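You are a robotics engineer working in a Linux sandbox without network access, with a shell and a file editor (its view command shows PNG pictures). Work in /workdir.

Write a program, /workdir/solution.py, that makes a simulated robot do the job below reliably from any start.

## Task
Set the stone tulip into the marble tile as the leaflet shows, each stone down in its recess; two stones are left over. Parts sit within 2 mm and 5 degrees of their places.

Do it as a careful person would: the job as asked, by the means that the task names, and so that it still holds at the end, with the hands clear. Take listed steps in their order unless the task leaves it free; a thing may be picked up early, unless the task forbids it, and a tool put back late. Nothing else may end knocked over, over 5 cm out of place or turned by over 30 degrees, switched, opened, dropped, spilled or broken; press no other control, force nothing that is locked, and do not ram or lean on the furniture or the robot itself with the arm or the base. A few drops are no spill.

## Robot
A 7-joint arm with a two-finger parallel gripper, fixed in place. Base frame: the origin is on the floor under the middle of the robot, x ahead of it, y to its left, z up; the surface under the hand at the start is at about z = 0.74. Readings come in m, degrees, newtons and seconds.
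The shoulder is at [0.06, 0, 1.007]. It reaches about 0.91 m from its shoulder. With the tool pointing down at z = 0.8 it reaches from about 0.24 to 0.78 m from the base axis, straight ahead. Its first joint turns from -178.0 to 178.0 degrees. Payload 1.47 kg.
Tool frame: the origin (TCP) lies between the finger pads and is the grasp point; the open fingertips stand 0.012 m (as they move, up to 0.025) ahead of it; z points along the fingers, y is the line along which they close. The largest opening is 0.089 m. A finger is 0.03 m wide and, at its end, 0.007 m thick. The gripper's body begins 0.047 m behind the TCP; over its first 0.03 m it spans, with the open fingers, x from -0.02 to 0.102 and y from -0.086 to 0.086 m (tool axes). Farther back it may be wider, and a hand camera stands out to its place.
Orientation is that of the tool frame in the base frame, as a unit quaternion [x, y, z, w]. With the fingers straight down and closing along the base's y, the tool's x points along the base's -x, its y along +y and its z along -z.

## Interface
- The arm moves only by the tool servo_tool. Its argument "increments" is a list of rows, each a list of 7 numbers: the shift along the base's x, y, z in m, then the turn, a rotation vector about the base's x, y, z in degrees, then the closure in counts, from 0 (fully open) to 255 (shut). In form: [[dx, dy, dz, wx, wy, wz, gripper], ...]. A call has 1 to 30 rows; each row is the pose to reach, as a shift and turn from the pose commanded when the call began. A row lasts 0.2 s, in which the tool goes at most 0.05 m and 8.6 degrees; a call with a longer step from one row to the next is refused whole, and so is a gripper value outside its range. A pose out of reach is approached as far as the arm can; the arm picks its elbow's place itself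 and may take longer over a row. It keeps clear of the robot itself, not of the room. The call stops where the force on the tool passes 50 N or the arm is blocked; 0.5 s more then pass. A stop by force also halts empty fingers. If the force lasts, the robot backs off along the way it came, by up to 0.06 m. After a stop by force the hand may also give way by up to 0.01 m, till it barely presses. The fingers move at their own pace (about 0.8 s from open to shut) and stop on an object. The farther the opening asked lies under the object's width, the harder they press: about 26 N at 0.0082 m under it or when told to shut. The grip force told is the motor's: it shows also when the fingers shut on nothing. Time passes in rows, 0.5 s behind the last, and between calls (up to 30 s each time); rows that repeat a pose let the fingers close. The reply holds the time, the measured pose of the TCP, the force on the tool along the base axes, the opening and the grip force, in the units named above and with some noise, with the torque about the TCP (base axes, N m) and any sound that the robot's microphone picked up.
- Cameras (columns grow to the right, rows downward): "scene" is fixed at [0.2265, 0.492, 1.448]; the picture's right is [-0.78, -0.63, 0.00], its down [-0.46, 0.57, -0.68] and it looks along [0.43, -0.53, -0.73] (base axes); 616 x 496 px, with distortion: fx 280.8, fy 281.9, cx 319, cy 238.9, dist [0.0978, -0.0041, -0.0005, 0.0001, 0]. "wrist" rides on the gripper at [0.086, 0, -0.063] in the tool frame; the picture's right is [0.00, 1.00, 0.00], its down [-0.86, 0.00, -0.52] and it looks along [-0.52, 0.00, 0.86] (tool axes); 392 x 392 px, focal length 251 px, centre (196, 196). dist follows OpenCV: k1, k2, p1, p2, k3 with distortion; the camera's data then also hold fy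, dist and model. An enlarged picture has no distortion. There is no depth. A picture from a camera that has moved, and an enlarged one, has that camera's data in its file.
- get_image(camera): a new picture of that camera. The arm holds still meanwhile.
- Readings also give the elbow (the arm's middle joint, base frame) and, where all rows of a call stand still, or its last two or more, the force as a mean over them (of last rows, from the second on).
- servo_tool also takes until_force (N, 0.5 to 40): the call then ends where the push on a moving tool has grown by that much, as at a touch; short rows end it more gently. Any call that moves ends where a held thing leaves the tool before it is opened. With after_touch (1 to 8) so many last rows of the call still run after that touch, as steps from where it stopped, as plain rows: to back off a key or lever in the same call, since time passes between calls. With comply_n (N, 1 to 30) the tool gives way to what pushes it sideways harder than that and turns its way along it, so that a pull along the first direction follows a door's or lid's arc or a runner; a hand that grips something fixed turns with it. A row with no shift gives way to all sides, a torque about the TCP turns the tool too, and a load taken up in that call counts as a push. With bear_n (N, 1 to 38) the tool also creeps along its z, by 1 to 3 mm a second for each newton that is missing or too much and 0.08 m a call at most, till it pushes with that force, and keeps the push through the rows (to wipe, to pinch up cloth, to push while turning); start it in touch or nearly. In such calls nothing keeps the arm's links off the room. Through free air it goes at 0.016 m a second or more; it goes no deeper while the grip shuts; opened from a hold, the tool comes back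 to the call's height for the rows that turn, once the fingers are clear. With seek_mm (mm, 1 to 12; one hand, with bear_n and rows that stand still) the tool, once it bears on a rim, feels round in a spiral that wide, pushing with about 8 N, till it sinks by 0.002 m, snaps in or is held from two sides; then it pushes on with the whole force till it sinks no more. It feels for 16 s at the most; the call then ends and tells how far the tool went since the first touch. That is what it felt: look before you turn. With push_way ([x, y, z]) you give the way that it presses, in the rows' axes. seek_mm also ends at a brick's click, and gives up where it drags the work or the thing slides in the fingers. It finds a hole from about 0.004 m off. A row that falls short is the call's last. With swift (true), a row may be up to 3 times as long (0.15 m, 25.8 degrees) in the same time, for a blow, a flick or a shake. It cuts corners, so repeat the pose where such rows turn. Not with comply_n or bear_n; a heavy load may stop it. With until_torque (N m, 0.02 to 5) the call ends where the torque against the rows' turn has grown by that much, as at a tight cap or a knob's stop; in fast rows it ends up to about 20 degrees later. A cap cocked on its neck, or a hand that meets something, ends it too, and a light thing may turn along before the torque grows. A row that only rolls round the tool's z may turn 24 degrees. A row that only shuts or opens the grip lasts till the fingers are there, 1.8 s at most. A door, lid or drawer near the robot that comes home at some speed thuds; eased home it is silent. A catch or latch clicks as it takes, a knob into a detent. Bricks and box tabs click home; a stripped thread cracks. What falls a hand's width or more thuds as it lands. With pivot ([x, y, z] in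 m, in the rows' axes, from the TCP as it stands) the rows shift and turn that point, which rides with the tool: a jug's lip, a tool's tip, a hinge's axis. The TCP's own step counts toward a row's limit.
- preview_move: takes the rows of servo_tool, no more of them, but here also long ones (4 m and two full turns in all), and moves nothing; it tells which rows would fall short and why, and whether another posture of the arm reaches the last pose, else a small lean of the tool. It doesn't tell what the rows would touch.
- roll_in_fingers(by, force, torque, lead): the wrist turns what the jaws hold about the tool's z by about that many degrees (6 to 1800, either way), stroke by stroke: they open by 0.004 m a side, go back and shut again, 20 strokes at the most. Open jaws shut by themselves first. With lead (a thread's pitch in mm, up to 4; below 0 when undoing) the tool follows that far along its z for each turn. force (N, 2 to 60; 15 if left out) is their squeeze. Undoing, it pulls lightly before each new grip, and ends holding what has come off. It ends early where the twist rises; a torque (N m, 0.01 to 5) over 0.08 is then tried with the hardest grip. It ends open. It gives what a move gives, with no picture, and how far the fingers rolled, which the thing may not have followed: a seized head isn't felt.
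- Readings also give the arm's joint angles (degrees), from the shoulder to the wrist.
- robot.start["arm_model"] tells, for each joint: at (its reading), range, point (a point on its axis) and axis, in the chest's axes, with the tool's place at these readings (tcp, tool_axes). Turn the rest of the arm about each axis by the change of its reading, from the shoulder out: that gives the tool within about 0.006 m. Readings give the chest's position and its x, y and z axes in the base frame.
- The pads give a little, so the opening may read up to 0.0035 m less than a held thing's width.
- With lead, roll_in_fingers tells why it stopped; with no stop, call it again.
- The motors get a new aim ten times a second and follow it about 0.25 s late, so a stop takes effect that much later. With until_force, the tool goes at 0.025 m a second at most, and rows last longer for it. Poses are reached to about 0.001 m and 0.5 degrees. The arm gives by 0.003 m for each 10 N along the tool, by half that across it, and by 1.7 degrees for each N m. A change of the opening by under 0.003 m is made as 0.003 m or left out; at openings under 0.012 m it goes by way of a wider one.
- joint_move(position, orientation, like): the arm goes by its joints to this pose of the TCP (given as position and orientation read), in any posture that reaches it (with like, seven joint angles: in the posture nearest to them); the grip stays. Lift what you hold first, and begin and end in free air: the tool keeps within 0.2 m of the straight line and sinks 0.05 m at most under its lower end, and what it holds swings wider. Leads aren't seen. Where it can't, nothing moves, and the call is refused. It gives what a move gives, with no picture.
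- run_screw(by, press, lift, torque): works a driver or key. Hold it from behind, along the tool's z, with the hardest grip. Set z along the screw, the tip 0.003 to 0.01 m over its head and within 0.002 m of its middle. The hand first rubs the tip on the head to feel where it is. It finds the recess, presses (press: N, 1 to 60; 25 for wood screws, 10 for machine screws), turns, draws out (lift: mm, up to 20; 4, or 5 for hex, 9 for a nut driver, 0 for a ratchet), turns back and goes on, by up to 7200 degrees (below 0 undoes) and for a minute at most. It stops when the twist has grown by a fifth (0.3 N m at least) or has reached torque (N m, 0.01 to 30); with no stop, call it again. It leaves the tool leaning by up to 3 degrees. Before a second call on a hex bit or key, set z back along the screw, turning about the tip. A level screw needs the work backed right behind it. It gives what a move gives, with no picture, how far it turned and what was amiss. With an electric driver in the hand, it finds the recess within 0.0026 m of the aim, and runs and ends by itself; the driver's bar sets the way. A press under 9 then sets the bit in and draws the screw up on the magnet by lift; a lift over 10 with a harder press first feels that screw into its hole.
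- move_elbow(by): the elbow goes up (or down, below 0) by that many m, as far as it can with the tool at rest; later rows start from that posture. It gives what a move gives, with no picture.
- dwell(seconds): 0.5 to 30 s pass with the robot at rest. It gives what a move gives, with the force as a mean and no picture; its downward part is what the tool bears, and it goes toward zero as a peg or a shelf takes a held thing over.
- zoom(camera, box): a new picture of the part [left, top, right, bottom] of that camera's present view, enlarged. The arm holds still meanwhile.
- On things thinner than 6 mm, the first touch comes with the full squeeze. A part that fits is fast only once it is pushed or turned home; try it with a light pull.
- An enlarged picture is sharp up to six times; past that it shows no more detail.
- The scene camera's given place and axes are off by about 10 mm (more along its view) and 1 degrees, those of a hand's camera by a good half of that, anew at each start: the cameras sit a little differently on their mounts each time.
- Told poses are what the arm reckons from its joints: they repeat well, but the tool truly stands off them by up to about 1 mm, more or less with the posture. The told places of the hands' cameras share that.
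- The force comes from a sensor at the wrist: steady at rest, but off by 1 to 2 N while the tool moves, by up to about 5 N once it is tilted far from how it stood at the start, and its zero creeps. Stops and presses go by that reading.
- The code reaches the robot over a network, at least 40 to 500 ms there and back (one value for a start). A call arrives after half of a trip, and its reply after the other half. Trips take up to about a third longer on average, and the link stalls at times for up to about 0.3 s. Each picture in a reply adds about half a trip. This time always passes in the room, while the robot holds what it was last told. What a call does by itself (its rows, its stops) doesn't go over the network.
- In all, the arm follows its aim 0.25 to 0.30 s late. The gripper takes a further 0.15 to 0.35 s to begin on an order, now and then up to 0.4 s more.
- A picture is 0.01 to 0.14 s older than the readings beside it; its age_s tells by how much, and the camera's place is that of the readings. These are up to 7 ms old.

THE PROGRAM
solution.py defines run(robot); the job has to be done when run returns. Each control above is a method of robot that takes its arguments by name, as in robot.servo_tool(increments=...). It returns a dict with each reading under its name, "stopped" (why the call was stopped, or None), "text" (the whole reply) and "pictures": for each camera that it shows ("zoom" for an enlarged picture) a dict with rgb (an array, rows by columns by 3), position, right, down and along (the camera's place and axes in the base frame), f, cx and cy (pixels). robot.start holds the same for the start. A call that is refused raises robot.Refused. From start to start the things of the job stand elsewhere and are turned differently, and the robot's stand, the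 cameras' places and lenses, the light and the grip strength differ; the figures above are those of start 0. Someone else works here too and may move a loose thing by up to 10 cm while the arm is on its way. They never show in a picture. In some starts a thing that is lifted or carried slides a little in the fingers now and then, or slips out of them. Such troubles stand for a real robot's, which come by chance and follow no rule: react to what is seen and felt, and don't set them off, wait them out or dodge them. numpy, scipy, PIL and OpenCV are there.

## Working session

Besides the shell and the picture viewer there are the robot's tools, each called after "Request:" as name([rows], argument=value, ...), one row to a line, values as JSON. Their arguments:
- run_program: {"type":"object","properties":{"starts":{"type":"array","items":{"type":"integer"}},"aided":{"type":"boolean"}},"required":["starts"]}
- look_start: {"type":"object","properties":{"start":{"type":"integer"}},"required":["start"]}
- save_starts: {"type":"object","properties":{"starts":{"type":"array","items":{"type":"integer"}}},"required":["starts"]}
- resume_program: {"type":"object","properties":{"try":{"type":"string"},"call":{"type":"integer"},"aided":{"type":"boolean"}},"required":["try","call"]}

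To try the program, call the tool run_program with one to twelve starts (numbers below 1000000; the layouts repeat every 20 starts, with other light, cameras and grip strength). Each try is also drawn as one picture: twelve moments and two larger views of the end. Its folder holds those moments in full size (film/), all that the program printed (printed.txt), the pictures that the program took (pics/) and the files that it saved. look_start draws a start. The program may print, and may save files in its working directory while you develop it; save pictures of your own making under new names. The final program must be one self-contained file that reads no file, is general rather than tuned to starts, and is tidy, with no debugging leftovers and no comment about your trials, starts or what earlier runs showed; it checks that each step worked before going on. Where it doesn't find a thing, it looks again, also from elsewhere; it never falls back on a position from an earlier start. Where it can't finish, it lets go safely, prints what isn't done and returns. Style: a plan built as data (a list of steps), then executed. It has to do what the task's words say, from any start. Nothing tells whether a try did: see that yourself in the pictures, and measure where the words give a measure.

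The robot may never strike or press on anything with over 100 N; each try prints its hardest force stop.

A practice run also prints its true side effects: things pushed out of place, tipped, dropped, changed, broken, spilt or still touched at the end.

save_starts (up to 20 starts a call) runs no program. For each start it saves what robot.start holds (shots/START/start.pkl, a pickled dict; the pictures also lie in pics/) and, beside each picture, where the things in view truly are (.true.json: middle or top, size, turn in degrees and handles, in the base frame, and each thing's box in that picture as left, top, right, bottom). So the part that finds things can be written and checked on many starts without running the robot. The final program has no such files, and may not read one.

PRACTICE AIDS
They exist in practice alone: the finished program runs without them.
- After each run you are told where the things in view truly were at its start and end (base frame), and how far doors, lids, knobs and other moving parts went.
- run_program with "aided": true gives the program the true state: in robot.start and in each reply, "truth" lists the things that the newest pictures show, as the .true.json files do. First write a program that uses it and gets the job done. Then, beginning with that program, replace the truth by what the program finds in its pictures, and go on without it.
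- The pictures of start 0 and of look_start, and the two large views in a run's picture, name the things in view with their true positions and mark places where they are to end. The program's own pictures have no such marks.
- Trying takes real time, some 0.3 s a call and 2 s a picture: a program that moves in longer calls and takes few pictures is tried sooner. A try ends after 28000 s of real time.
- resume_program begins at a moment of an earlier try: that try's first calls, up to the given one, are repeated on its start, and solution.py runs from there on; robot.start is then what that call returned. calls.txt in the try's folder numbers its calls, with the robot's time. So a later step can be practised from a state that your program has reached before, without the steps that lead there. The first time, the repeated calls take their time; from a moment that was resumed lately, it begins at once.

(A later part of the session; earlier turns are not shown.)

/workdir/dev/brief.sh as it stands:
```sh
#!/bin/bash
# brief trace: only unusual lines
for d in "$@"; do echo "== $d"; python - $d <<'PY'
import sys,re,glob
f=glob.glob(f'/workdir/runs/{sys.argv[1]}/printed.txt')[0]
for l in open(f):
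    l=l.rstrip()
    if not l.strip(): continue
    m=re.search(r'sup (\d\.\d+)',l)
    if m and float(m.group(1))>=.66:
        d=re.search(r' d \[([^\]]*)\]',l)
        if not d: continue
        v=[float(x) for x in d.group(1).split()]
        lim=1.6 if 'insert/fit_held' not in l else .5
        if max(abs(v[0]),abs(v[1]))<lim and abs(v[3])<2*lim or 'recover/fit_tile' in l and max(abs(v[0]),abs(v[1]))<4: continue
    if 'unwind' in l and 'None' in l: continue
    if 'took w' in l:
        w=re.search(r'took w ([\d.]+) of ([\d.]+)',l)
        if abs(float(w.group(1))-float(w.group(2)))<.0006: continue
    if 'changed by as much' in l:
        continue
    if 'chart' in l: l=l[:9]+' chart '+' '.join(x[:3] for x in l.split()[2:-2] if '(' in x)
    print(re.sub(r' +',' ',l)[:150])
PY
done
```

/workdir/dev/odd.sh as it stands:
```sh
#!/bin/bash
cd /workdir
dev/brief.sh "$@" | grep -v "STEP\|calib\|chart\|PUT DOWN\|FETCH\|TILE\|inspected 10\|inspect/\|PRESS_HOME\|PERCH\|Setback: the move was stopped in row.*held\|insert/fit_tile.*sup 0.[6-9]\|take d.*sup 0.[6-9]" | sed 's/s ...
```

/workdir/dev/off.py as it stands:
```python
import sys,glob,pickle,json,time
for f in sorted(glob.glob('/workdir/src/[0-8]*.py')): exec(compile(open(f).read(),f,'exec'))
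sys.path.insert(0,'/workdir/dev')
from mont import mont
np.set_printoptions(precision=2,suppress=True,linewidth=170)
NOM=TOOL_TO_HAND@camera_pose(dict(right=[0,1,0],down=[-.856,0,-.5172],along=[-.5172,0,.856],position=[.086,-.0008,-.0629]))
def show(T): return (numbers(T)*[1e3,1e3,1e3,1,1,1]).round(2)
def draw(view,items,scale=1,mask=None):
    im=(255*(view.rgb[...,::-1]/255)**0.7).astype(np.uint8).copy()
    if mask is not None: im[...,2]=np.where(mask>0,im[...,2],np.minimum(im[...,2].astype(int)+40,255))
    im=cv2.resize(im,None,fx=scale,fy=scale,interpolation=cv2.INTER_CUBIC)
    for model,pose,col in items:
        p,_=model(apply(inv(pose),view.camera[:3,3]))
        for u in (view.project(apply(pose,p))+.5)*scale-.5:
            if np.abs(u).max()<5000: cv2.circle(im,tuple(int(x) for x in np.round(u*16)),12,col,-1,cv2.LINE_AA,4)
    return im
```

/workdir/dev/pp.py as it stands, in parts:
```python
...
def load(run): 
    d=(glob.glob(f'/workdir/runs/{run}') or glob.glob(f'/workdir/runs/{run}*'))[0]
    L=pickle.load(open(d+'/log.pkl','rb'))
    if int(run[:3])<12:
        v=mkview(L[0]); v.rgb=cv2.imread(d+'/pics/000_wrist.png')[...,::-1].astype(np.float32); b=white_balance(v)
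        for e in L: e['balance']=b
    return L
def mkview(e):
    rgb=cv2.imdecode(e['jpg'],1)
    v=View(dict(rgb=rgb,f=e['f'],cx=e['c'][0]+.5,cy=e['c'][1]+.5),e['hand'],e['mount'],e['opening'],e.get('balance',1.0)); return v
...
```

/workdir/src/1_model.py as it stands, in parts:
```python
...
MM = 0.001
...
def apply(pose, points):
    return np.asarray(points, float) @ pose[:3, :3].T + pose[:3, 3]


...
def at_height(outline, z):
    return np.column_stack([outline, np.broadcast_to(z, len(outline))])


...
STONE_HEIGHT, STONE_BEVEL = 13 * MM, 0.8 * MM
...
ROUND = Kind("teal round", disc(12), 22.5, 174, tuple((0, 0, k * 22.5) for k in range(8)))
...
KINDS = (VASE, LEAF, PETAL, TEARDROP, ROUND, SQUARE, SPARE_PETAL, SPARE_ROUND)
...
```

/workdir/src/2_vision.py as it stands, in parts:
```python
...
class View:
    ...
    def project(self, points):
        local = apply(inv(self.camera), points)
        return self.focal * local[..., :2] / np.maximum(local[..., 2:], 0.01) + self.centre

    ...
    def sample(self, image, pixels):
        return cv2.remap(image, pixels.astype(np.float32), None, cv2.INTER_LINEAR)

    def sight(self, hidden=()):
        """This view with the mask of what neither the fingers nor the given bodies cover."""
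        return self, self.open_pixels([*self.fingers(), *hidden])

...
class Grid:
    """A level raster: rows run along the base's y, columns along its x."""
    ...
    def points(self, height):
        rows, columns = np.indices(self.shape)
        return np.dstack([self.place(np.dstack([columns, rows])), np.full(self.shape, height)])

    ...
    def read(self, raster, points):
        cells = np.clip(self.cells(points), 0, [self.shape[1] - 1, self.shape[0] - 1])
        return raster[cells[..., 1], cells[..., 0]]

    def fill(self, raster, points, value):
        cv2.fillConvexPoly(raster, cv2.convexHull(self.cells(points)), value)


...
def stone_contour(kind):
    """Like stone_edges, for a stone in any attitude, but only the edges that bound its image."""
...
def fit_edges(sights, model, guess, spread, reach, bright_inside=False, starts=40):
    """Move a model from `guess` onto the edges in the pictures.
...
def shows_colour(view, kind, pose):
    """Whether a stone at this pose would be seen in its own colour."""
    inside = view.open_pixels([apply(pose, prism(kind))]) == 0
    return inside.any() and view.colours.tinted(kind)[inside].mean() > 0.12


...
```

```bash
cd /workdir && dev/odd.sh 013_start28 013_start34 013_start40 013_start42 | grep -v "measure_held.*sup 0.[6-9]\|lying.*sup 0.[7-9]\|took w" | head -120; ls runs/013_start28/pics | tail -4
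```

```text
== 013_start28
[ 216.6] SLIP err [ 0.1 -0.3 0.7] F [0.2, 0.0, 0.1] w 0.0 [-5.4, 57.2, 14.9, 57.
[ 252.4] stop SHORT err [-0.3 -3.1 0.6] F [0.0, 0.0, 0.0] w 0.0887 [17.9, 39.4, 22.6, 65.3, -14.0, 78.2, -68.8]
[ 261.9] inspected 3 ['middle petal', 'left teardrop', 'right teardrop']
[ 398.4] SLIP err [ 0. -0.2 -0.6] F [-0.2, -0.2, -0.2] w 0.0 [-3.3, 40.4, 0.3, 8
[ 433.0] stop SHORT err [-0.2 -2.6 -0.6] F [-0.1, -0.3, 0.1] w 0.0887 [17.7, 39.1, 22.7, 66.2, -14.2, 77.6, -68.9]
[ 442.4] inspected 5 ['right teardrop', 'left round', 'right round']
[ 465.0] SLIP err [ 5.2 -79. 0.3] F [0.0, -0.1, 0.0] w 0.0 [15.8, 47.2, 11.0, 7
[ 511.4] inspected 5 ['right teardrop', 'left round', 'right round']
[ 529.1] pic91 ATTITUDE orange teardrop [ 665.25 208.77 771.08 124.74 0.76 -179.22] SUP 0.74
[ 654.5] SLIP err [ 0.3 -0.4 -1.7] F [-0.3, -0.2, 0.2] w 0.0 [32.3, 71.4, -55.4,
[ 700.2] inspected 7 ['right round', 'left square', 'right square']
Setback: the purple square stone has slid in the jaws.
[ 771.3] SLIP err [ 0.8 -0.9 -0.3] F [-0.3, 0.2, 0.1] w 0.0 [-31.9, 21.9, 64.8, 
[ 817.5] inspected 8 ['left square', 'right square']
All ten stones are down in their recesses.
== 013_start34
[ 352.3] SLIP err [0.5 0.1 0.3] F [0.1, -0.1, 0.1] w 0.0 [10.0, 53.7, 15.5, 67.0
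[ 399.3] inspected 5 ['right teardrop', 'left round', 'right round']
Setback: the jaws closed to 0 mm, not on the purple square stone.
[ 622.5] stop SHORT err [-0.1 -3.2 0.1] F [0.6, -0.4, 0.5] w 0.0885 [4.9, 3.2, 15.5, 119.6, -1.1, 57.1, -75.9]
[ 632.2] inspected 8 ['left square', 'right square']
All ten stones are down in their recesses.
== 013_start40
[ 90.0] SLIP err [-38.6 31.7 -0.5] F [-0.3, 0.1, 0.5] w 0.0 [28.8, 23.8, 1.9, 1
[ 131.6] inspected 0 ['vase', 'left leaf', 'right leaf']
[ 136.5] pic29 lying blue vase [505.76 280.07 741.14 -47.64 0.01 -0.07] sup 0.38
[ 136.5] pic29 lying blue vase [505.73 280.08 741.13 -47.68 0.01 -0.08] sup 0.38
[ 141.5] pic30 lying blue vase [507.4 272.37 741.06 -37.97 0.01 0. ] sup 0.37
[ 141.5] pic30 lying blue vase [507.05 280.67 741.01 -37.09 0.03 -0.01] sup 0.37
[ 150.6] pic31 lying blue vase [506.34 283.81 741.08 -24.22 0.01 0.01] sup 0.32
[ 150.6] pic31 lying blue vase [506.25 283.82 741.08 -24.53 0.01 0. ] sup 0.32
[ 150.6] pic29 ATTITUDE blue vase [504.15 279.47 761.72 145.14 -26.83 161.14] SUP 0.84
[ 209.1] SLIP err [ 0.2 0.5 -5.6] F [-0.2, 0.0, -0.1] w 0.0204 [-13.3, 15.1, 45.
[ 248.6] inspected 0 ['vase', 'left leaf', 'right leaf']
[ 603.9] pic94 insert/measure_held d [ 1.44 1.29 -0.04 0.77 -0.02 -0.02] sup 0.59 held [ 0.39 -0.22 -31.43 -44.85 -2.78 -2.54]
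Setback: the teal round stone has slid in the jaws.
[ 654.8] inspected 6 ['left round', 'right round', 'left square']
Setback: the jaws closed to 0 mm, not on the teal round stone.
[ 751.2] inspected 7 ['right round', 'left square', 'right square']
[ 809.8] SLIP err [0.1 0.5 0.4] F [0.0, 0.3, -0.3] w 0.0 [14.8, 58.2, 46.1, 69.3
[ 844.6] stop SHORT err [-0.4 -2.8 0.5] F [0.1, 0.1, -0.1] w 0.0888 [10.6, 31.7, 21.4, 80.7, -11.9, 69.7, -70.0]
[ 853.7] inspected 8 ['left square', 'right square']
All ten stones are down in their recesses.
== 013_start42
[ 197.7] SLIP err [15.8 13.3 -0.5] F [0.5, 0.1, 1.7] w 0.0 [34.4, 31.1, 16.9, 1
[ 241.3] stop SHORT err [-0.6 -2.7 0.5] F [-0.1, -0.3, 0.0] w 0.0888 [13.5, 14.4, 22.7, 106.9, -6.6, 60.3, -71.8]
[ 252.3] inspected 2 ['right leaf', 'middle petal', 'left teardrop']
[ 581.9] SLIP err [-79.2 60.5 -0.9] F [0.4, -0.9, -0.3] w 0.0 [2.0, 50.8, 54.8,
[ 632.1] inspected 6 ['left round', 'right round', 'left square']
All ten stones are down in their recesses.
549_wrist.json
549_wrist.png
550_zoom.json
550_zoom.png
```

```bash
cd /workdir && grep -n "teardrop\|SLIP\|left the tool" runs/013_start34/printed.txt | cut -c1-150 | grep -v chart | head -20; python - <<'E'
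exec(open('/workdir/dev/pp.py').read().split("if __name__")[0])
L=load('013_start34')
print([(i,e['who'],round(e['t'])) for i,e in enumerate(L) if 300<e['t']<460 and e['who']!='survey'], len(L))
E
```

```text
60:[ 286.1] STEP left teardrop
61:[ 294.0]  pic40 lying orange teardrop [507.74 -37.25 739.08 -61.96   0.02  -0.02] sup 0.82
69:[ 327.7] STEP right teardrop
70:[ 335.5]  pic46 lying orange teardrop [747.6  237.86 738.69 -81.59   0.02  -0.01] sup 0.88
74:[ 352.3]   stop stopped in row 7: the held thing left the tool; the commanded pose is  err [0.5 0.1 0.3] F [0.1, -0.1, 0.1] w 0.0 [10.0, 53.7, 15.5
75:Setback: the move was stopped in row 7: the held thing left the tool; the commanded pose is now the measured one.
94:[ 399.3]  inspected 5 ['right teardrop', 'left round', 'right round']
96:[ 399.3] STEP right teardrop
97:[ 406.2]  pic61 lying orange teardrop [737.54 259.34 739.19 -95.27   0.01   0.06] sup 0.90
[(42, 'measure_held', 308), (43, 'aim_at_recess', 314), (44, 'measure_held', 314), (45, 'close_up', 328), (46, 'examine', 336), (47, 'take', 341), (48, 'measure_held', 350), (57, 'inspect', 391), (58, 'inspect', 391), (59, 'inspect', 399), (60, 'inspect', 399), (61, 'examine', 406), (62, 'take', 422), (63, 'measure_held', 430), (64, 'aim_at_recess', 438), (65, 'measure_held', 438), (66, 'close_up', 459)] 111
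```

```bash
cd /workdir && python - <<'E'
exec(open('/workdir/dev/pp.py').read().split("if __name__")[0])
L=load('013_start34')
ims=[cv2.imdecode(L[n]['jpg'],1)[...,::-1] for n in (46,47,48,45,61,62,63,66)]
cv2.imwrite('v/a.png',np.vstack([np.hstack(ims[:4]),np.hstack(ims[4:])]))
E
```

```text
(no output)
```

View /workdir/v/a.png

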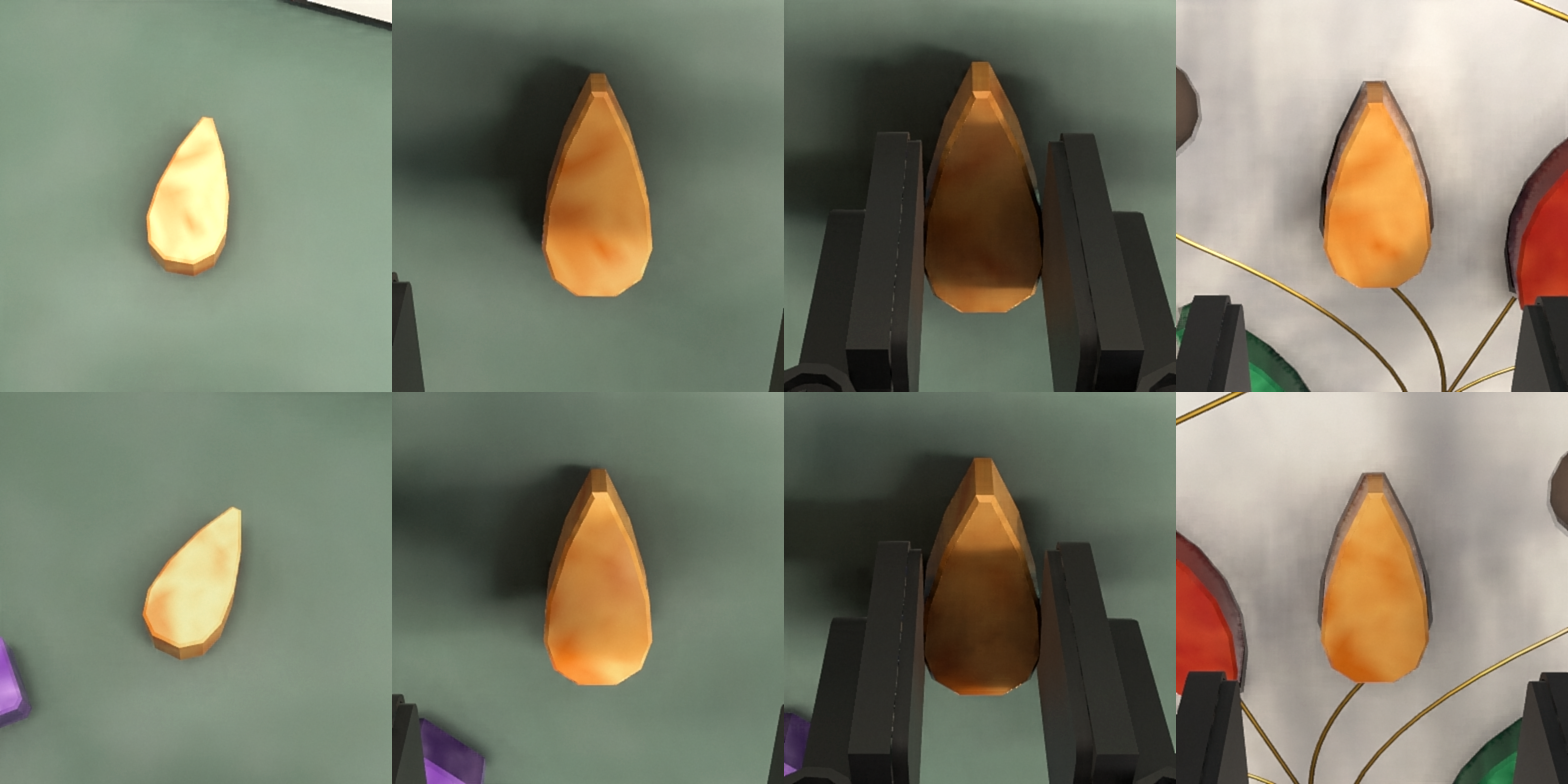

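View /workdir/runs/013_start34/film.png

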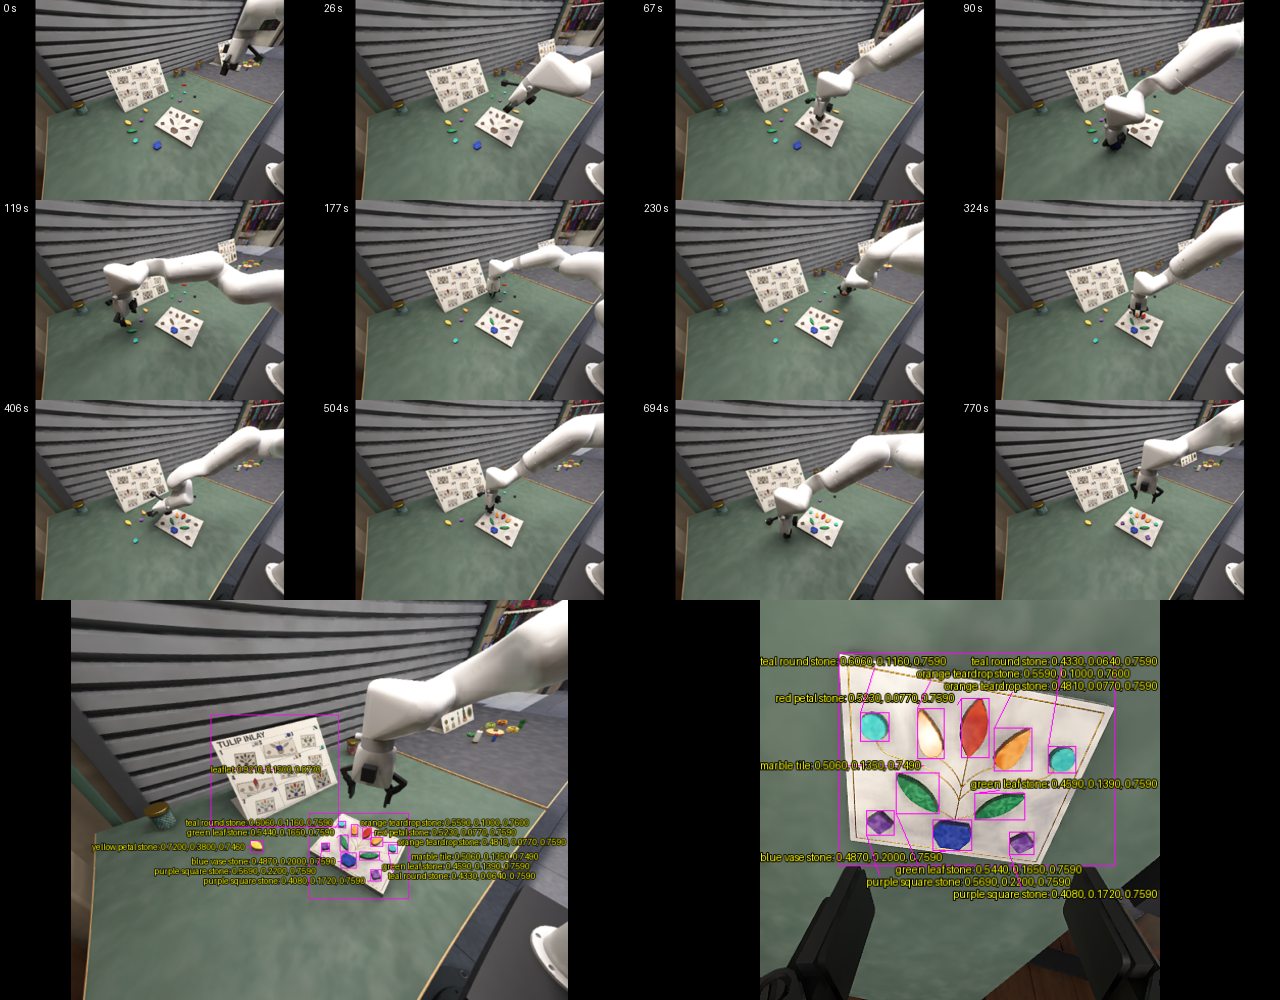

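```bash
cd /workdir && ls shots/0 shots/0/pics; python - <<'E'
import json,glob
for s in (0,1,2):
    f=glob.glob(f'shots/{s}/pics/*scene.true.json')[0]
    d=json.load(open(f))
    things=d if isinstance(d,list) else d.get('things',d)
    for t in things:
        if s==0 or 'teardrop' in str(t): print(s,str(t)[:230])
E
```

```text
shots/0:
pics
start.pkl

shots/0/pics:
000_scene.json
000_scene.png
000_scene.true.json
000_wrist.json
000_wrist.png
000_wrist.true.json
0 {'name': 'marble tile', 'centre': [0.625, 0.242, 0.749], 'size': [0.24, 0.2, 0.018], 'yaw': -87.0, 'tilt': 0, 'foot_top_z': [0.74, 0.758], 'box': [201, 246, 313, 345]}
0 {'name': 'blue vase stone', 'centre': [0.45, 0.326, 0.746], 'size': [0.044, 0.036, 0.013], 'yaw': 45.0, 'tilt': 0, 'foot_top_z': [0.74, 0.753], 'box': [275, 342, 294, 360]}
0 {'name': 'green leaf stone', 'centre': [0.622, 0.026, 0.746], 'size': [0.02, 0.058, 0.013], 'yaw': 75.0, 'tilt': 0, 'foot_top_z': [0.74, 0.753], 'box': [304, 240, 315, 253]}
0 {'name': 'green leaf stone', 'centre': [0.624, 0.572, 0.746], 'size': [0.02, 0.058, 0.013], 'yaw': -146.0, 'tilt': 0, 'foot_top_z': [0.74, 0.753], 'box': [137, 376, 156, 409]}
0 {'name': 'red petal stone', 'centre': [0.734, -0.088, 0.746], 'size': [0.024, 0.052, 0.013], 'yaw': -20.0, 'tilt': 0, 'foot_top_z': [0.74, 0.753], 'box': [300, 209, 312, 217]}
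0 {'name': 'orange teardrop stone', 'centre': [0.731, 0.431, 0.747], 'size': [0.022, 0.044, 0.013], 'yaw': 129.0, 'tilt': 0, 'foot_top_z': [0.74, 0.753], 'box': [169, 310, 189, 321]}
0 {'name': 'orange teardrop stone', 'centre': [0.413, 0.019, 0.747], 'size': [0.022, 0.044, 0.013], 'yaw': -14.0, 'tilt': 0, 'foot_top_z': [0.74, 0.753], 'box': [358, 272, 370, 283]}
0 {'name': 'teal round stone', 'centre': [0.681, -0.039, 0.746], 'size': [0.024, 0.024, 0.013], 'yaw': 118.0, 'tilt': 0, 'foot_top_z': [0.74, 0.753], 'box': [305, 223, 312, 230]}
0 {'name': 'teal round stone', 'centre': [0.576, 0.498, 0.746], 'size': [0.024, 0.024, 0.013], 'yaw': -105.0, 'tilt': 0, 'foot_top_z': [0.74, 0.753], 'box': [185, 370, 198, 384]}
0 {'name': 'purple square stone', 'centre': [0.556, 0.444, 0.746], 'size': [0.022, 0.022, 0.013], 'yaw': 82.0, 'tilt': 0, 'foot_top_z': [0.74, 0.753], 'box': [211, 355, 225, 370]}
0 {'name': 'purple square stone', 'centre': [0.574, -0.028, 0.746], 'size': [0.022, 0.022, 0.013], 'yaw': 172.0, 'tilt': 0, 'foot_top_z': [0.74, 0.753], 'box': [326, 239, 335, 247]}
0 {'name': 'black round stone', 'centre': [0.625, -0.03, 0.746], 'size': [0.024, 0.024, 0.013], 'yaw': -90.0, 'tilt': 0, 'foot_top_z': [0.74, 0.753], 'box': [316, 233, 323, 240]}
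1 {'name': 'orange teardrop stone', 'centre': [0.767, 0.448, 0.747], 'size': [0.022, 0.044, 0.013], 'yaw': 121.0, 'tilt': 0, 'foot_top_z': [0.74, 0.753], 'box': [204, 270, 211, 277]}
1 {'name': 'orange teardrop stone', 'centre': [0.477, -0.005, 0.747], 'size': [0.022, 0.044, 0.013], 'yaw': -144.0, 'tilt': 0, 'foot_top_z': [0.74, 0.753], 'box': [200, 362, 220, 373]}
2 {'name': 'orange teardrop stone', 'centre': [0.668, 0.404, 0.747], 'size': [0.022, 0.044, 0.013], 'yaw': -178.0, 'tilt': 0, 'foot_top_z': [0.74, 0.753], 'box': [359, 180, 366, 187]}
2 {'name': 'orange teardrop stone', 'centre': [0.459, 0.064, 0.747], 'size': [0.022, 0.044, 0.013], 'yaw': -148.0, 'tilt': 0, 'foot_top_z': [0.74, 0.753], 'box': [350, 226, 362, 235]}
```

```bash
cd /workdir && cat > dev/faces.py <<'E'
exec(open('/workdir/dev/t_exam.py').read().split("if __name__=='__main__':\n  sup")[0])
import os
def takes(run):
    """(index, kind, pose, view) for flat stones seen in take pictures / examine"""
    L=load(run); out=[]
    for n,e in enumerate(L):
        if e['who']!='take' or e['fits'][0]['support']<.55: continue
        pose=e['fits'][0]['pose']
        v=mkview(e)
        best=max(KINDS[:6],key=lambda k:fit_edges([v.sight()],stone_contour(k),pose,(.3,.3,.3,.3,.3,.3),1*MM,starts=2).support+.3*shows_colour(v,k,pose))
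        out.append((n,best.name,pose,e['t']))
    return L,out
def rect(v,pose,cell=.4*MM,half=(0.024,0.031)):
    g=Grid((-half[0],-half[1]),(2*half[0],2*half[1]),cell)
    return v.sample(v.rgb,v.project(apply(pose,g.points(STONE_HEIGHT))))[::-1]
if __name__=='__main__':
    from multiprocessing import Pool
    def one(run):
        L,T=takes(run); return [(run,n,k,t,rect(mkview(L[n]),p),p) for n,k,p,t in T]
    runs=sorted(os.path.basename(r) for r in sum([glob.glob('/workdir/runs/'+p) for p in sys.argv[1].split(',')],[]))
    with Pool(8) as p: R=sum(p.map(one,runs),[])
    pickle.dump(R,open('/tmp/faces.pkl','wb'))
    rows=[]
    for k in KINDS[:6]:
        I=[r[4] for r in R if r[2]==k.name][::3][:13]
        I=[np.clip(i*(170/np.percentile(i[60:95,50:70].max(2),70)),0,255) for i in I]
        rows.append(np.hstack(I+[I[0]*0]*(13-len(I))))
    cv2.imwrite('v/a.png',np.vstack(rows)[...,::-1])
E
time python dev/faces.py '013*,012_start2[2356],012_start36,010*,009*,011*'
```

```text
[ WARN:0@30.012] global loadsave.cpp:1063 imwrite_ Unsupported depth image for selected encoder is fallbacked to CV_8U.

real	0m30.239s
user	0m56.302s
sys	0m3.081s
```

View /workdir/v/a.png

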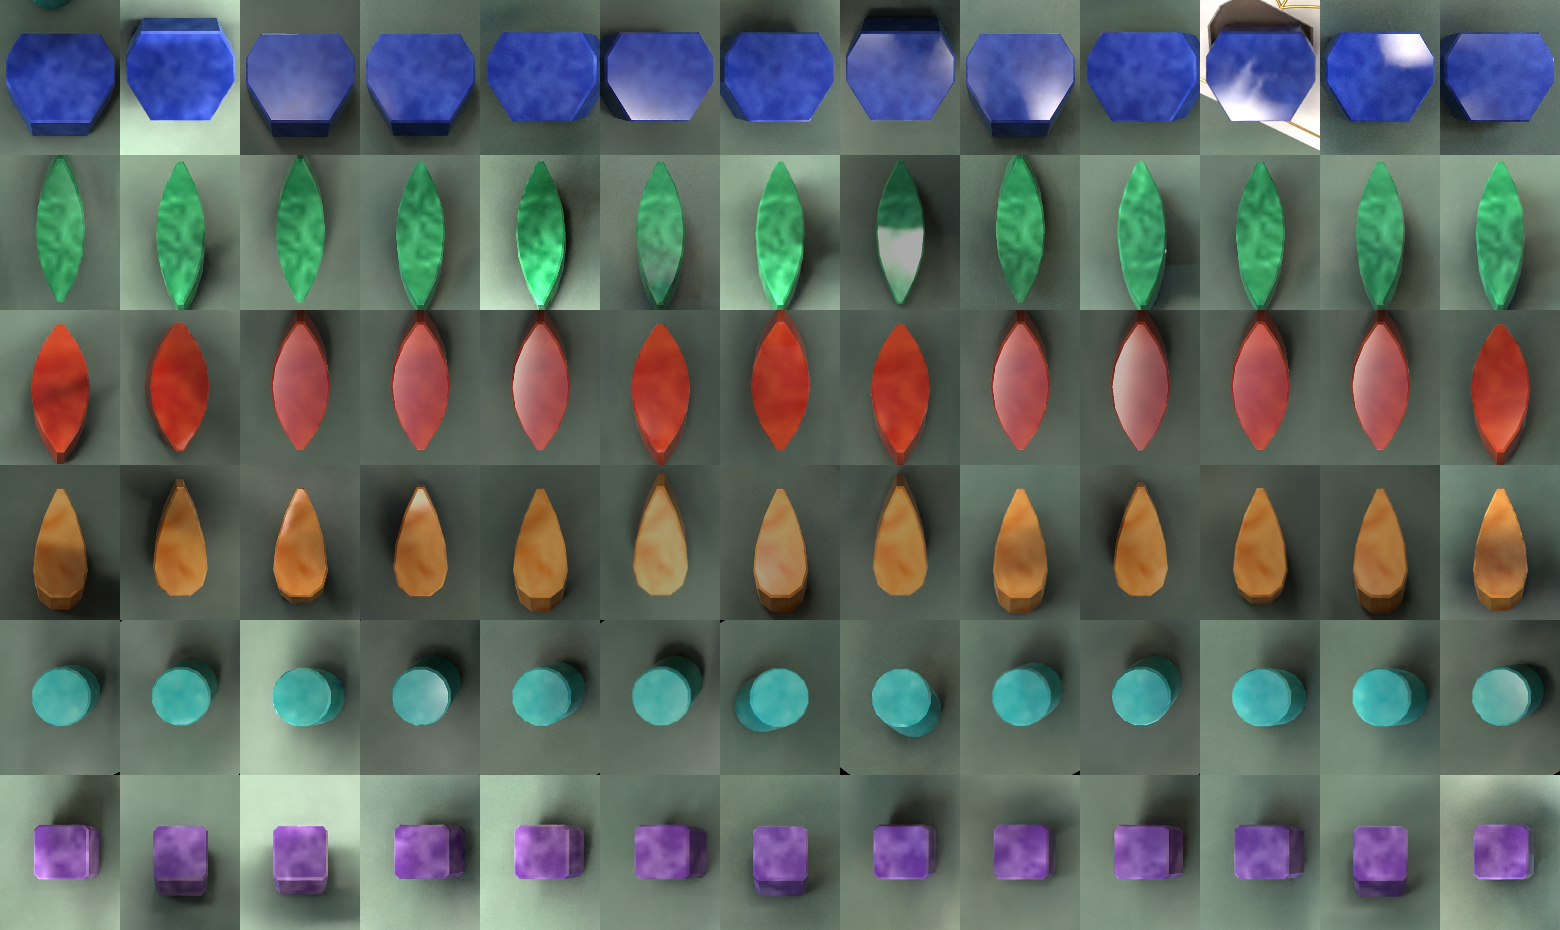

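```bash
cd /workdir && cat > dev/faces2.py <<'E'
exec(open('/workdir/dev/t_exam.py').read().split("if __name__=='__main__':\n  sup")[0])
R=pickle.load(open('/tmp/faces.pkl','rb'))
g=Grid((-.024,-.031),(.048,.062),.4*MM)
def mask(k):
    m=np.zeros(g.shape,np.uint8); g.fill(m,at_height(k.outline,0),1); return cv2.erode(m[::-1].copy(),cv2.getStructuringElement(2,(9,9))).astype(np.float32)
def feat(im,k,s1=1.2,s2=5):
    m=mask(k); x=np.log(im.mean(2)+8).astype(np.float32)
    b=lambda s: cv2.GaussianBlur(x*m,(0,0),s)/(cv2.GaussianBlur(m,(0,0),s)+1e-6)
    f=(b(s1)-b(s2))*m
    f=np.tanh(f/(2*np.median(np.abs(f[m>0]))))
    return f/norm(f)
def rots(f,k):
    c=(f.shape[1]/2,f.shape[0]/2-1.0)
    step=k.symmetry if k is not ROUND else 7.5
    return [cv2.warpAffine(f,cv2.getRotationMatrix2D(c,a,1),f.shape[::-1]) for a in np.arange(0,360,step)]
rows=[]
for k in KINDS[:6]:
    I=[r for r in R if r[2]==k.name]; F=[feat(r[4],k) for r in I]; RF=[rots(f,k) for f in F]
    C=np.array([[max(np.sum(a*b) for b in rf) for rf in RF[:20]] for a in F[:20]]); ref=F[np.argmax(np.median(C,1))]
    for _ in range(3):
        al=[max(rf,key=lambda b:np.sum(ref*b)) for rf in RF]; ref=np.mean(al,0); ref/=norm(ref)
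    sc=np.array([np.sum(ref*a) for a in al]); o=np.argsort(sc)
    print(k.name,len(I),'pct',np.percentile(sc,[10,25,50,75]).round(2),[(I[i][0][1:3]+I[i][0][9:],I[i][1],round(float(sc[i]),2)) for i in o[:9]])
    rows.append(np.hstack([np.dstack([128+ref/np.abs(ref).max()*127]*3)]+[np.clip(I[i][4]*(170/np.percentile(I[i][4][60:95,50:70].max(2),70)),0,255) for i in o[:12]]))
cv2.imwrite('v/a.png',np.vstack(rows)[...,::-1].astype(np.uint8))
E
python dev/faces2.py
```

```text
blue vase 58 pct [0.65 0.8  0.92 0.97] [('1222', 15, 0.38), ('1136', 66, 0.49), ('1136', 64, 0.57), ('1222', 31, 0.61), ('1236', 15, 0.63), ('1123', 15, 0.64), ('1223', 15, 0.65), ('1332', 15, 0.68), ('1222', 29, 0.69)]
green leaf 116 pct [0.64 0.85 0.92 0.93] [('0910', 68, 0.09), ('1332', 27, 0.13), ('1331', 29, 0.33), ('1338', 27, 0.35), ('0913', 27, 0.38), ('1331', 27, 0.41), ('1033', 27, 0.43), ('0914', 39, 0.47), ('096', 26, 0.48)]
red petal 88 pct [0.38 0.65 0.82 0.88] [('1027', 35, 0.11), ('1017', 36, 0.13), ('1337', 35, 0.16), ('1340', 71, 0.17), ('1020', 35, 0.17), ('0913', 33, 0.18), ('1225', 67, 0.24), ('1033', 33, 0.36), ('0915', 121, 0.37)]
orange teardrop 116 pct [0.31 0.81 0.9  0.93] [('1226', 87, -0.02), ('1328', 96, -0.01), ('1328', 77, 0.04), ('1328', 94, 0.05), ('1236', 68, 0.07), ('094', 40, 0.09), ('1225', 124, 0.14), ('1121', 100, 0.17), ('1334', 62, 0.19)]
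teal round 95 pct [0.63 0.75 0.84 0.88] [('1331', 55, -0.04), ('1222', 190, 0.27), ('1222', 188, 0.29), ('1223', 117, 0.3), ('0914', 69, 0.32), ('1236', 74, 0.35), ('1334', 68, 0.38), ('1223', 102, 0.42), ('094', 86, 0.6)]
purple square 105 pct [0.61 0.86 0.89 0.91] [('1236', 136, 0.2), ('1332', 67, 0.23), ('1328', 146, 0.24), ('1226', 125, 0.31), ('1339', 112, 0.37), ('1124', 197, 0.38), ('0919', 70, 0.39), ('0916', 85, 0.45), ('1226', 123, 0.57)]
```

View /workdir/v/a.png

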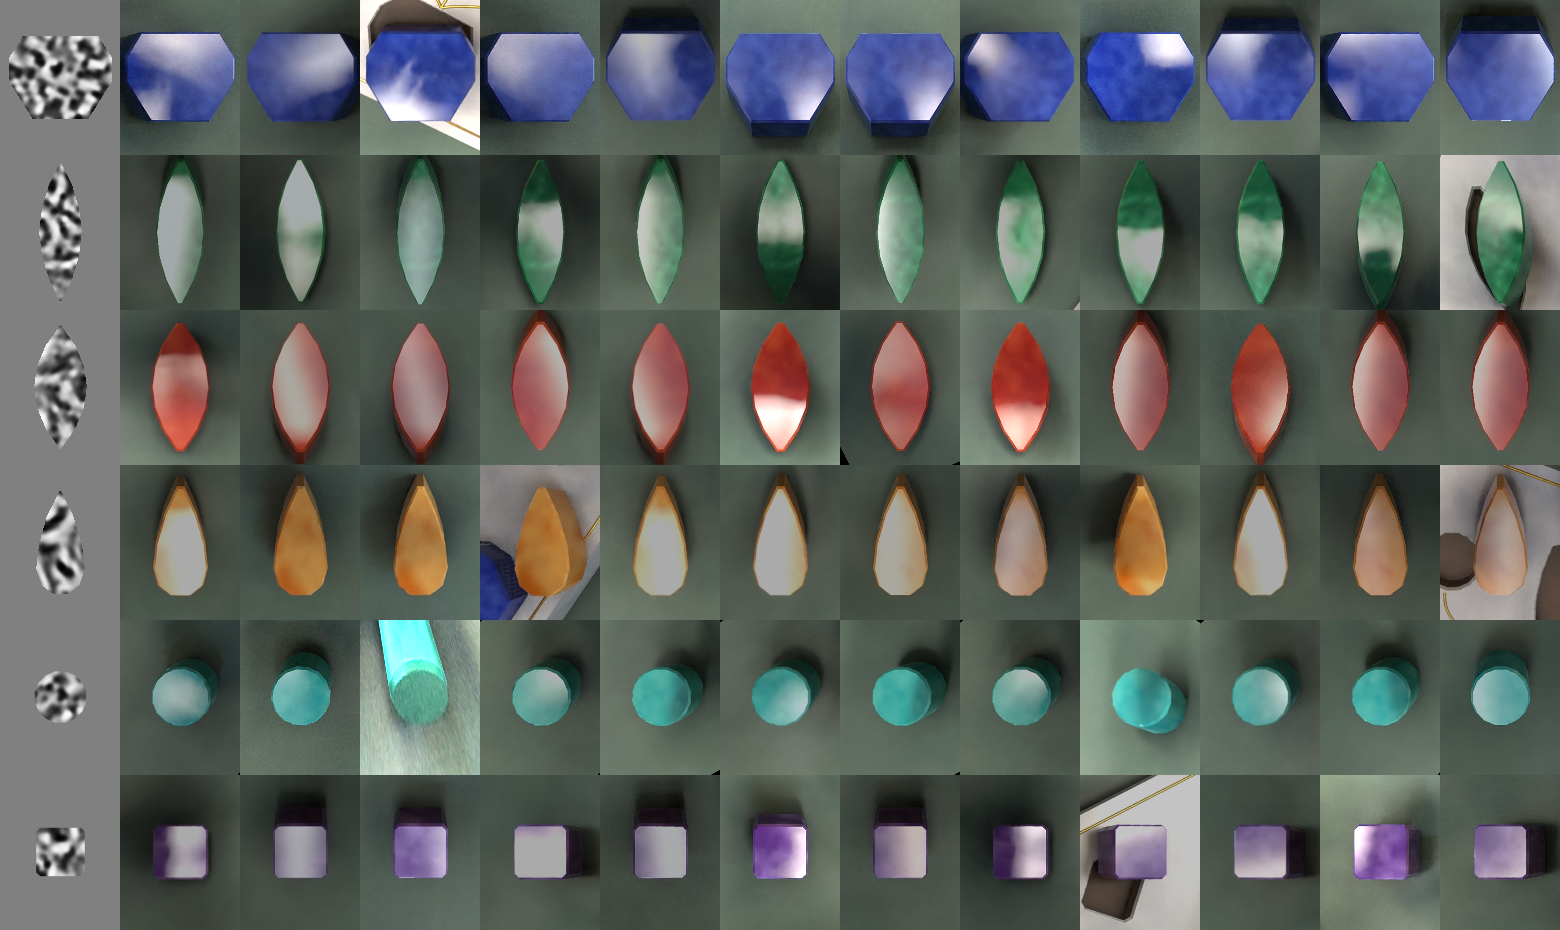

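```bash
cd /workdir && cat > dev/faces3.py <<'E'
exec(open('/workdir/dev/t_exam.py').read().split("if __name__=='__main__':\n  sup")[0])
import os
from multiprocessing import Pool
g=Grid((-.03,-.03),(.0604,.0604),.4*MM)
def rect(v,pose): return v.sample(v.rgb,v.project(apply(pose,g.points(STONE_HEIGHT))))
def one(run):
    L=load(run); out=[]
    for n,e in enumerate(L[:-1]):
        if e['who']!='take' or L[n+1]['who'] not in('measure_held','fit_held') or e['fits'][0]['support']<.55: continue
        k=L[n+1]['kind']; pose=e['fits'][0]['pose']; ims={}
        ims['take']=rect(mkview(e),pose)
        ims['held']=rect(mkview(L[n+1]),L[n+1]['fits'][0]['pose'])
        x=L[n-1]
        if x['who']!='examine' or not x['fits']: continue
        f=max(x['fits'],key=lambda f:f['support'])
        ims['exam']=rect(mkview(x),f['pose'])
        out.append((run,n,k,ims))
    return out
runs=sorted(os.path.basename(r) for r in sum([glob.glob('/workdir/runs/'+p) for p in sys.argv[1].split(',')],[]))
with Pool(8) as p: R=sum(p.map(one,runs),[])
pickle.dump(R,open('/tmp/faces3.pkl','wb')); print(len(R))
E
python dev/faces3.py '013*,012_start2[2356],012_start36,010*,009*,011*'
cat > dev/faces4.py <<'E'
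exec(open('/workdir/dev/t_exam.py').read().split("if __name__=='__main__':\n  sup")[0])
from multiprocessing import Pool
R=pickle.load(open('/tmp/faces3.pkl','rb'))
g=Grid((-.03,-.03),(.0604,.0604),.4*MM)
def mask(k):
    m=np.zeros(g.shape,np.uint8); g.fill(m,at_height(k.outline,0),1); return cv2.erode(m,cv2.getStructuringElement(2,(9,9))).astype(np.float32)
M={k.name:mask(k) for k in KINDS}
def feat(im,k,mode,s1,s2):
    m=M[k.name]
    b=lambda x,s: cv2.GaussianBlur(x*m,(0,0),s)/(cv2.GaussianBlur(m,(0,0),s)+1e-6)
    x=np.log(im.mean(2)+8).astype(np.float32)
    if mode=='dog2':
        y=b(x,s1); y=y-b(y,s2); f=(y-b(y,s2))*m
    else: f=(b(x,s1)-b(x,s2))*m
    if mode=='local': f=f/np.sqrt(b(f*f,6)+1e-6)*m
    else: f=np.tanh(f/(1.5*np.median(np.abs(f[m>0]))+1e-6))
    return f/(norm(f)+1e-9)
def rots(f,k):
    step=k.symmetry if k is not ROUND else 5
    return np.array([cv2.warpAffine(f,cv2.getRotationMatrix2D((75,75),a,1),f.shape[::-1]).ravel() for a in np.arange(0,360,step)])
def test(a):
    mode,s1,s2=a; txt=[str(a)]
    for k in KINDS[:6]:
        I=[r for r in R if r[2]==k.name]; pos={}; neg=[]; best=[]
        for r in I:
            F={w:feat(im,k,mode,s1,s2) for w,im in r[3].items()}; c=[]
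            for a_,b_ in (('exam','take'),('exam','held'),('take','held')):
                pos.setdefault((a_,b_),[]).append((rots(F[a_],k)@F[b_].ravel()).max()); c.append(pos[a_,b_][-1])
                neg.append((rots(F[a_][:,::-1].copy(),k)@F[b_].ravel()).max())
            best.append(max(c))
        txt.append(f"  {k.name:16s} "+' '.join(f"{a_[0]}{b_[0]} {np.percentile(v,[10,50]).round(2)}" for (a_,b_),v in pos.items())+f" best {np.percentile(best,[2,10,50]).round(2)} neg {np.percentile(neg,[50,95,100]).round(2)}")
    return '\n'.join(txt)
with Pool(8) as p: print('\n'.join(p.map(test,[('dog',1.2,5),('dog',1,3),('dog2',1.2,4),('dog2',1.5,3),('local',1.2,4)])))
E
python dev/faces4.py
```

```text
427
('dog', 1.2, 5)
  blue vase        et [0.46 0.78] eh [0.36 0.52] th [0.45 0.59] best [0.44 0.47 0.78] neg [0.05 0.14 0.23]
  green leaf       et [0.63 0.9 ] eh [0.4  0.61] th [0.53 0.66] best [0.62 0.7  0.9 ] neg [0.19 0.34 0.75]
  red petal        et [0.4  0.73] eh [0.22 0.4 ] th [0.27 0.39] best [0.33 0.46 0.73] neg [0.23 0.35 0.39]
  orange teardrop  et [0.44 0.88] eh [0.21 0.4 ] th [0.29 0.43] best [0.4  0.61 0.88] neg [0.09 0.24 0.37]
  teal round       et [0.39 0.75] eh [0.15 0.29] th [0.17 0.31] best [0.34 0.47 0.75] neg [0.29 0.46 0.62]
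  purple square    et [0.63 0.93] eh [0.29 0.53] th [0.28 0.58] best [0.55 0.71 0.93] neg [0.27 0.42 0.95]
('dog', 1, 3)
  blue vase        et [0.48 0.8 ] eh [0.39 0.55] th [0.47 0.61] best [0.43 0.49 0.8 ] neg [0.05 0.11 0.17]
  green leaf       et [0.7 0.9] eh [0.43 0.62] th [0.58 0.68] best [0.65 0.72 0.9 ] neg [0.15 0.26 0.56]
  red petal        et [0.37 0.64] eh [0.21 0.36] th [0.24 0.36] best [0.34 0.37 0.64] neg [0.16 0.27 0.34]
  orange teardrop  et [0.52 0.83] eh [0.25 0.41] th [0.29 0.42] best [0.37 0.61 0.83] neg [0.07 0.18 0.36]
  teal round       et [0.46 0.76] eh [0.18 0.29] th [0.21 0.3 ] best [0.34 0.46 0.76] neg [0.25 0.35 0.42]
  purple square    et [0.66 0.92] eh [0.35 0.53] th [0.38 0.55] best [0.56 0.72 0.92] neg [0.23 0.36 0.88]
('dog2', 1.2, 4)
  blue vase        et [0.57 0.85] eh [0.47 0.61] th [0.51 0.64] best [0.48 0.57 0.85] neg [0.06 0.11 0.15]
  green leaf       et [0.76 0.91] eh [0.51 0.67] th [0.61 0.73] best [0.65 0.76 0.91] neg [0.15 0.25 0.48]
  red petal        et [0.41 0.66] eh [0.22 0.33] th [0.25 0.37] best [0.39 0.46 0.66] neg [0.15 0.27 0.38]
  orange teardrop  et [0.66 0.86] eh [0.29 0.44] th [0.32 0.45] best [0.38 0.67 0.86] neg [0.07 0.17 0.42]
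  teal round       et [0.55 0.82] eh [0.24 0.35] th [0.22 0.36] best [0.32 0.55 0.82] neg [0.27 0.38 0.42]
  purple square    et [0.72 0.94] eh [0.41 0.57] th [0.4  0.57] best [0.55 0.74 0.94] neg [0.24 0.36 0.71]
('dog2', 1.5, 3)
  blue vase        et [0.56 0.82] eh [0.44 0.59] th [0.5  0.63] best [0.46 0.56 0.82] neg [0.05 0.09 0.13]
  green leaf       et [0.73 0.9 ] eh [0.49 0.64] th [0.58 0.71] best [0.63 0.74 0.9 ] neg [0.12 0.22 0.44]
  red petal        et [0.35 0.64] eh [0.2  0.31] th [0.22 0.33] best [0.33 0.4  0.64] neg [0.11 0.23 0.38]
  orange teardrop  et [0.59 0.85] eh [0.28 0.42] th [0.3  0.44] best [0.34 0.62 0.85] neg [0.06 0.18 0.48]
  teal round       et [0.53 0.81] eh [0.24 0.38] th [0.23 0.37] best [0.29 0.53 0.81] neg [0.26 0.36 0.41]
  purple square    et [0.71 0.92] eh [0.42 0.55] th [0.4  0.55] best [0.54 0.71 0.92] neg [0.21 0.33 0.64]
('local', 1.2, 4)
  blue vase        et [0.53 0.82] eh [0.44 0.6 ] th [0.52 0.65] best [0.52 0.56 0.82] neg [0.06 0.14 0.18]
  green leaf       et [0.7 0.9] eh [0.43 0.66] th [0.57 0.71] best [0.69 0.73 0.9 ] neg [0.17 0.31 0.67]
  red petal        et [0.49 0.72] eh [0.28 0.43] th [0.3  0.43] best [0.33 0.49 0.72] neg [0.22 0.33 0.39]
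  orange teardrop  et [0.52 0.87] eh [0.3  0.45] th [0.34 0.46] best [0.39 0.64 0.87] neg [0.11 0.24 0.39]
  teal round       et [0.49 0.8 ] eh [0.18 0.33] th [0.22 0.32] best [0.35 0.5  0.8 ] neg [0.27 0.43 0.52]
  purple square    et [0.69 0.93] eh [0.36 0.57] th [0.38 0.59] best [0.56 0.74 0.94] neg [0.25 0.39 0.95]
```

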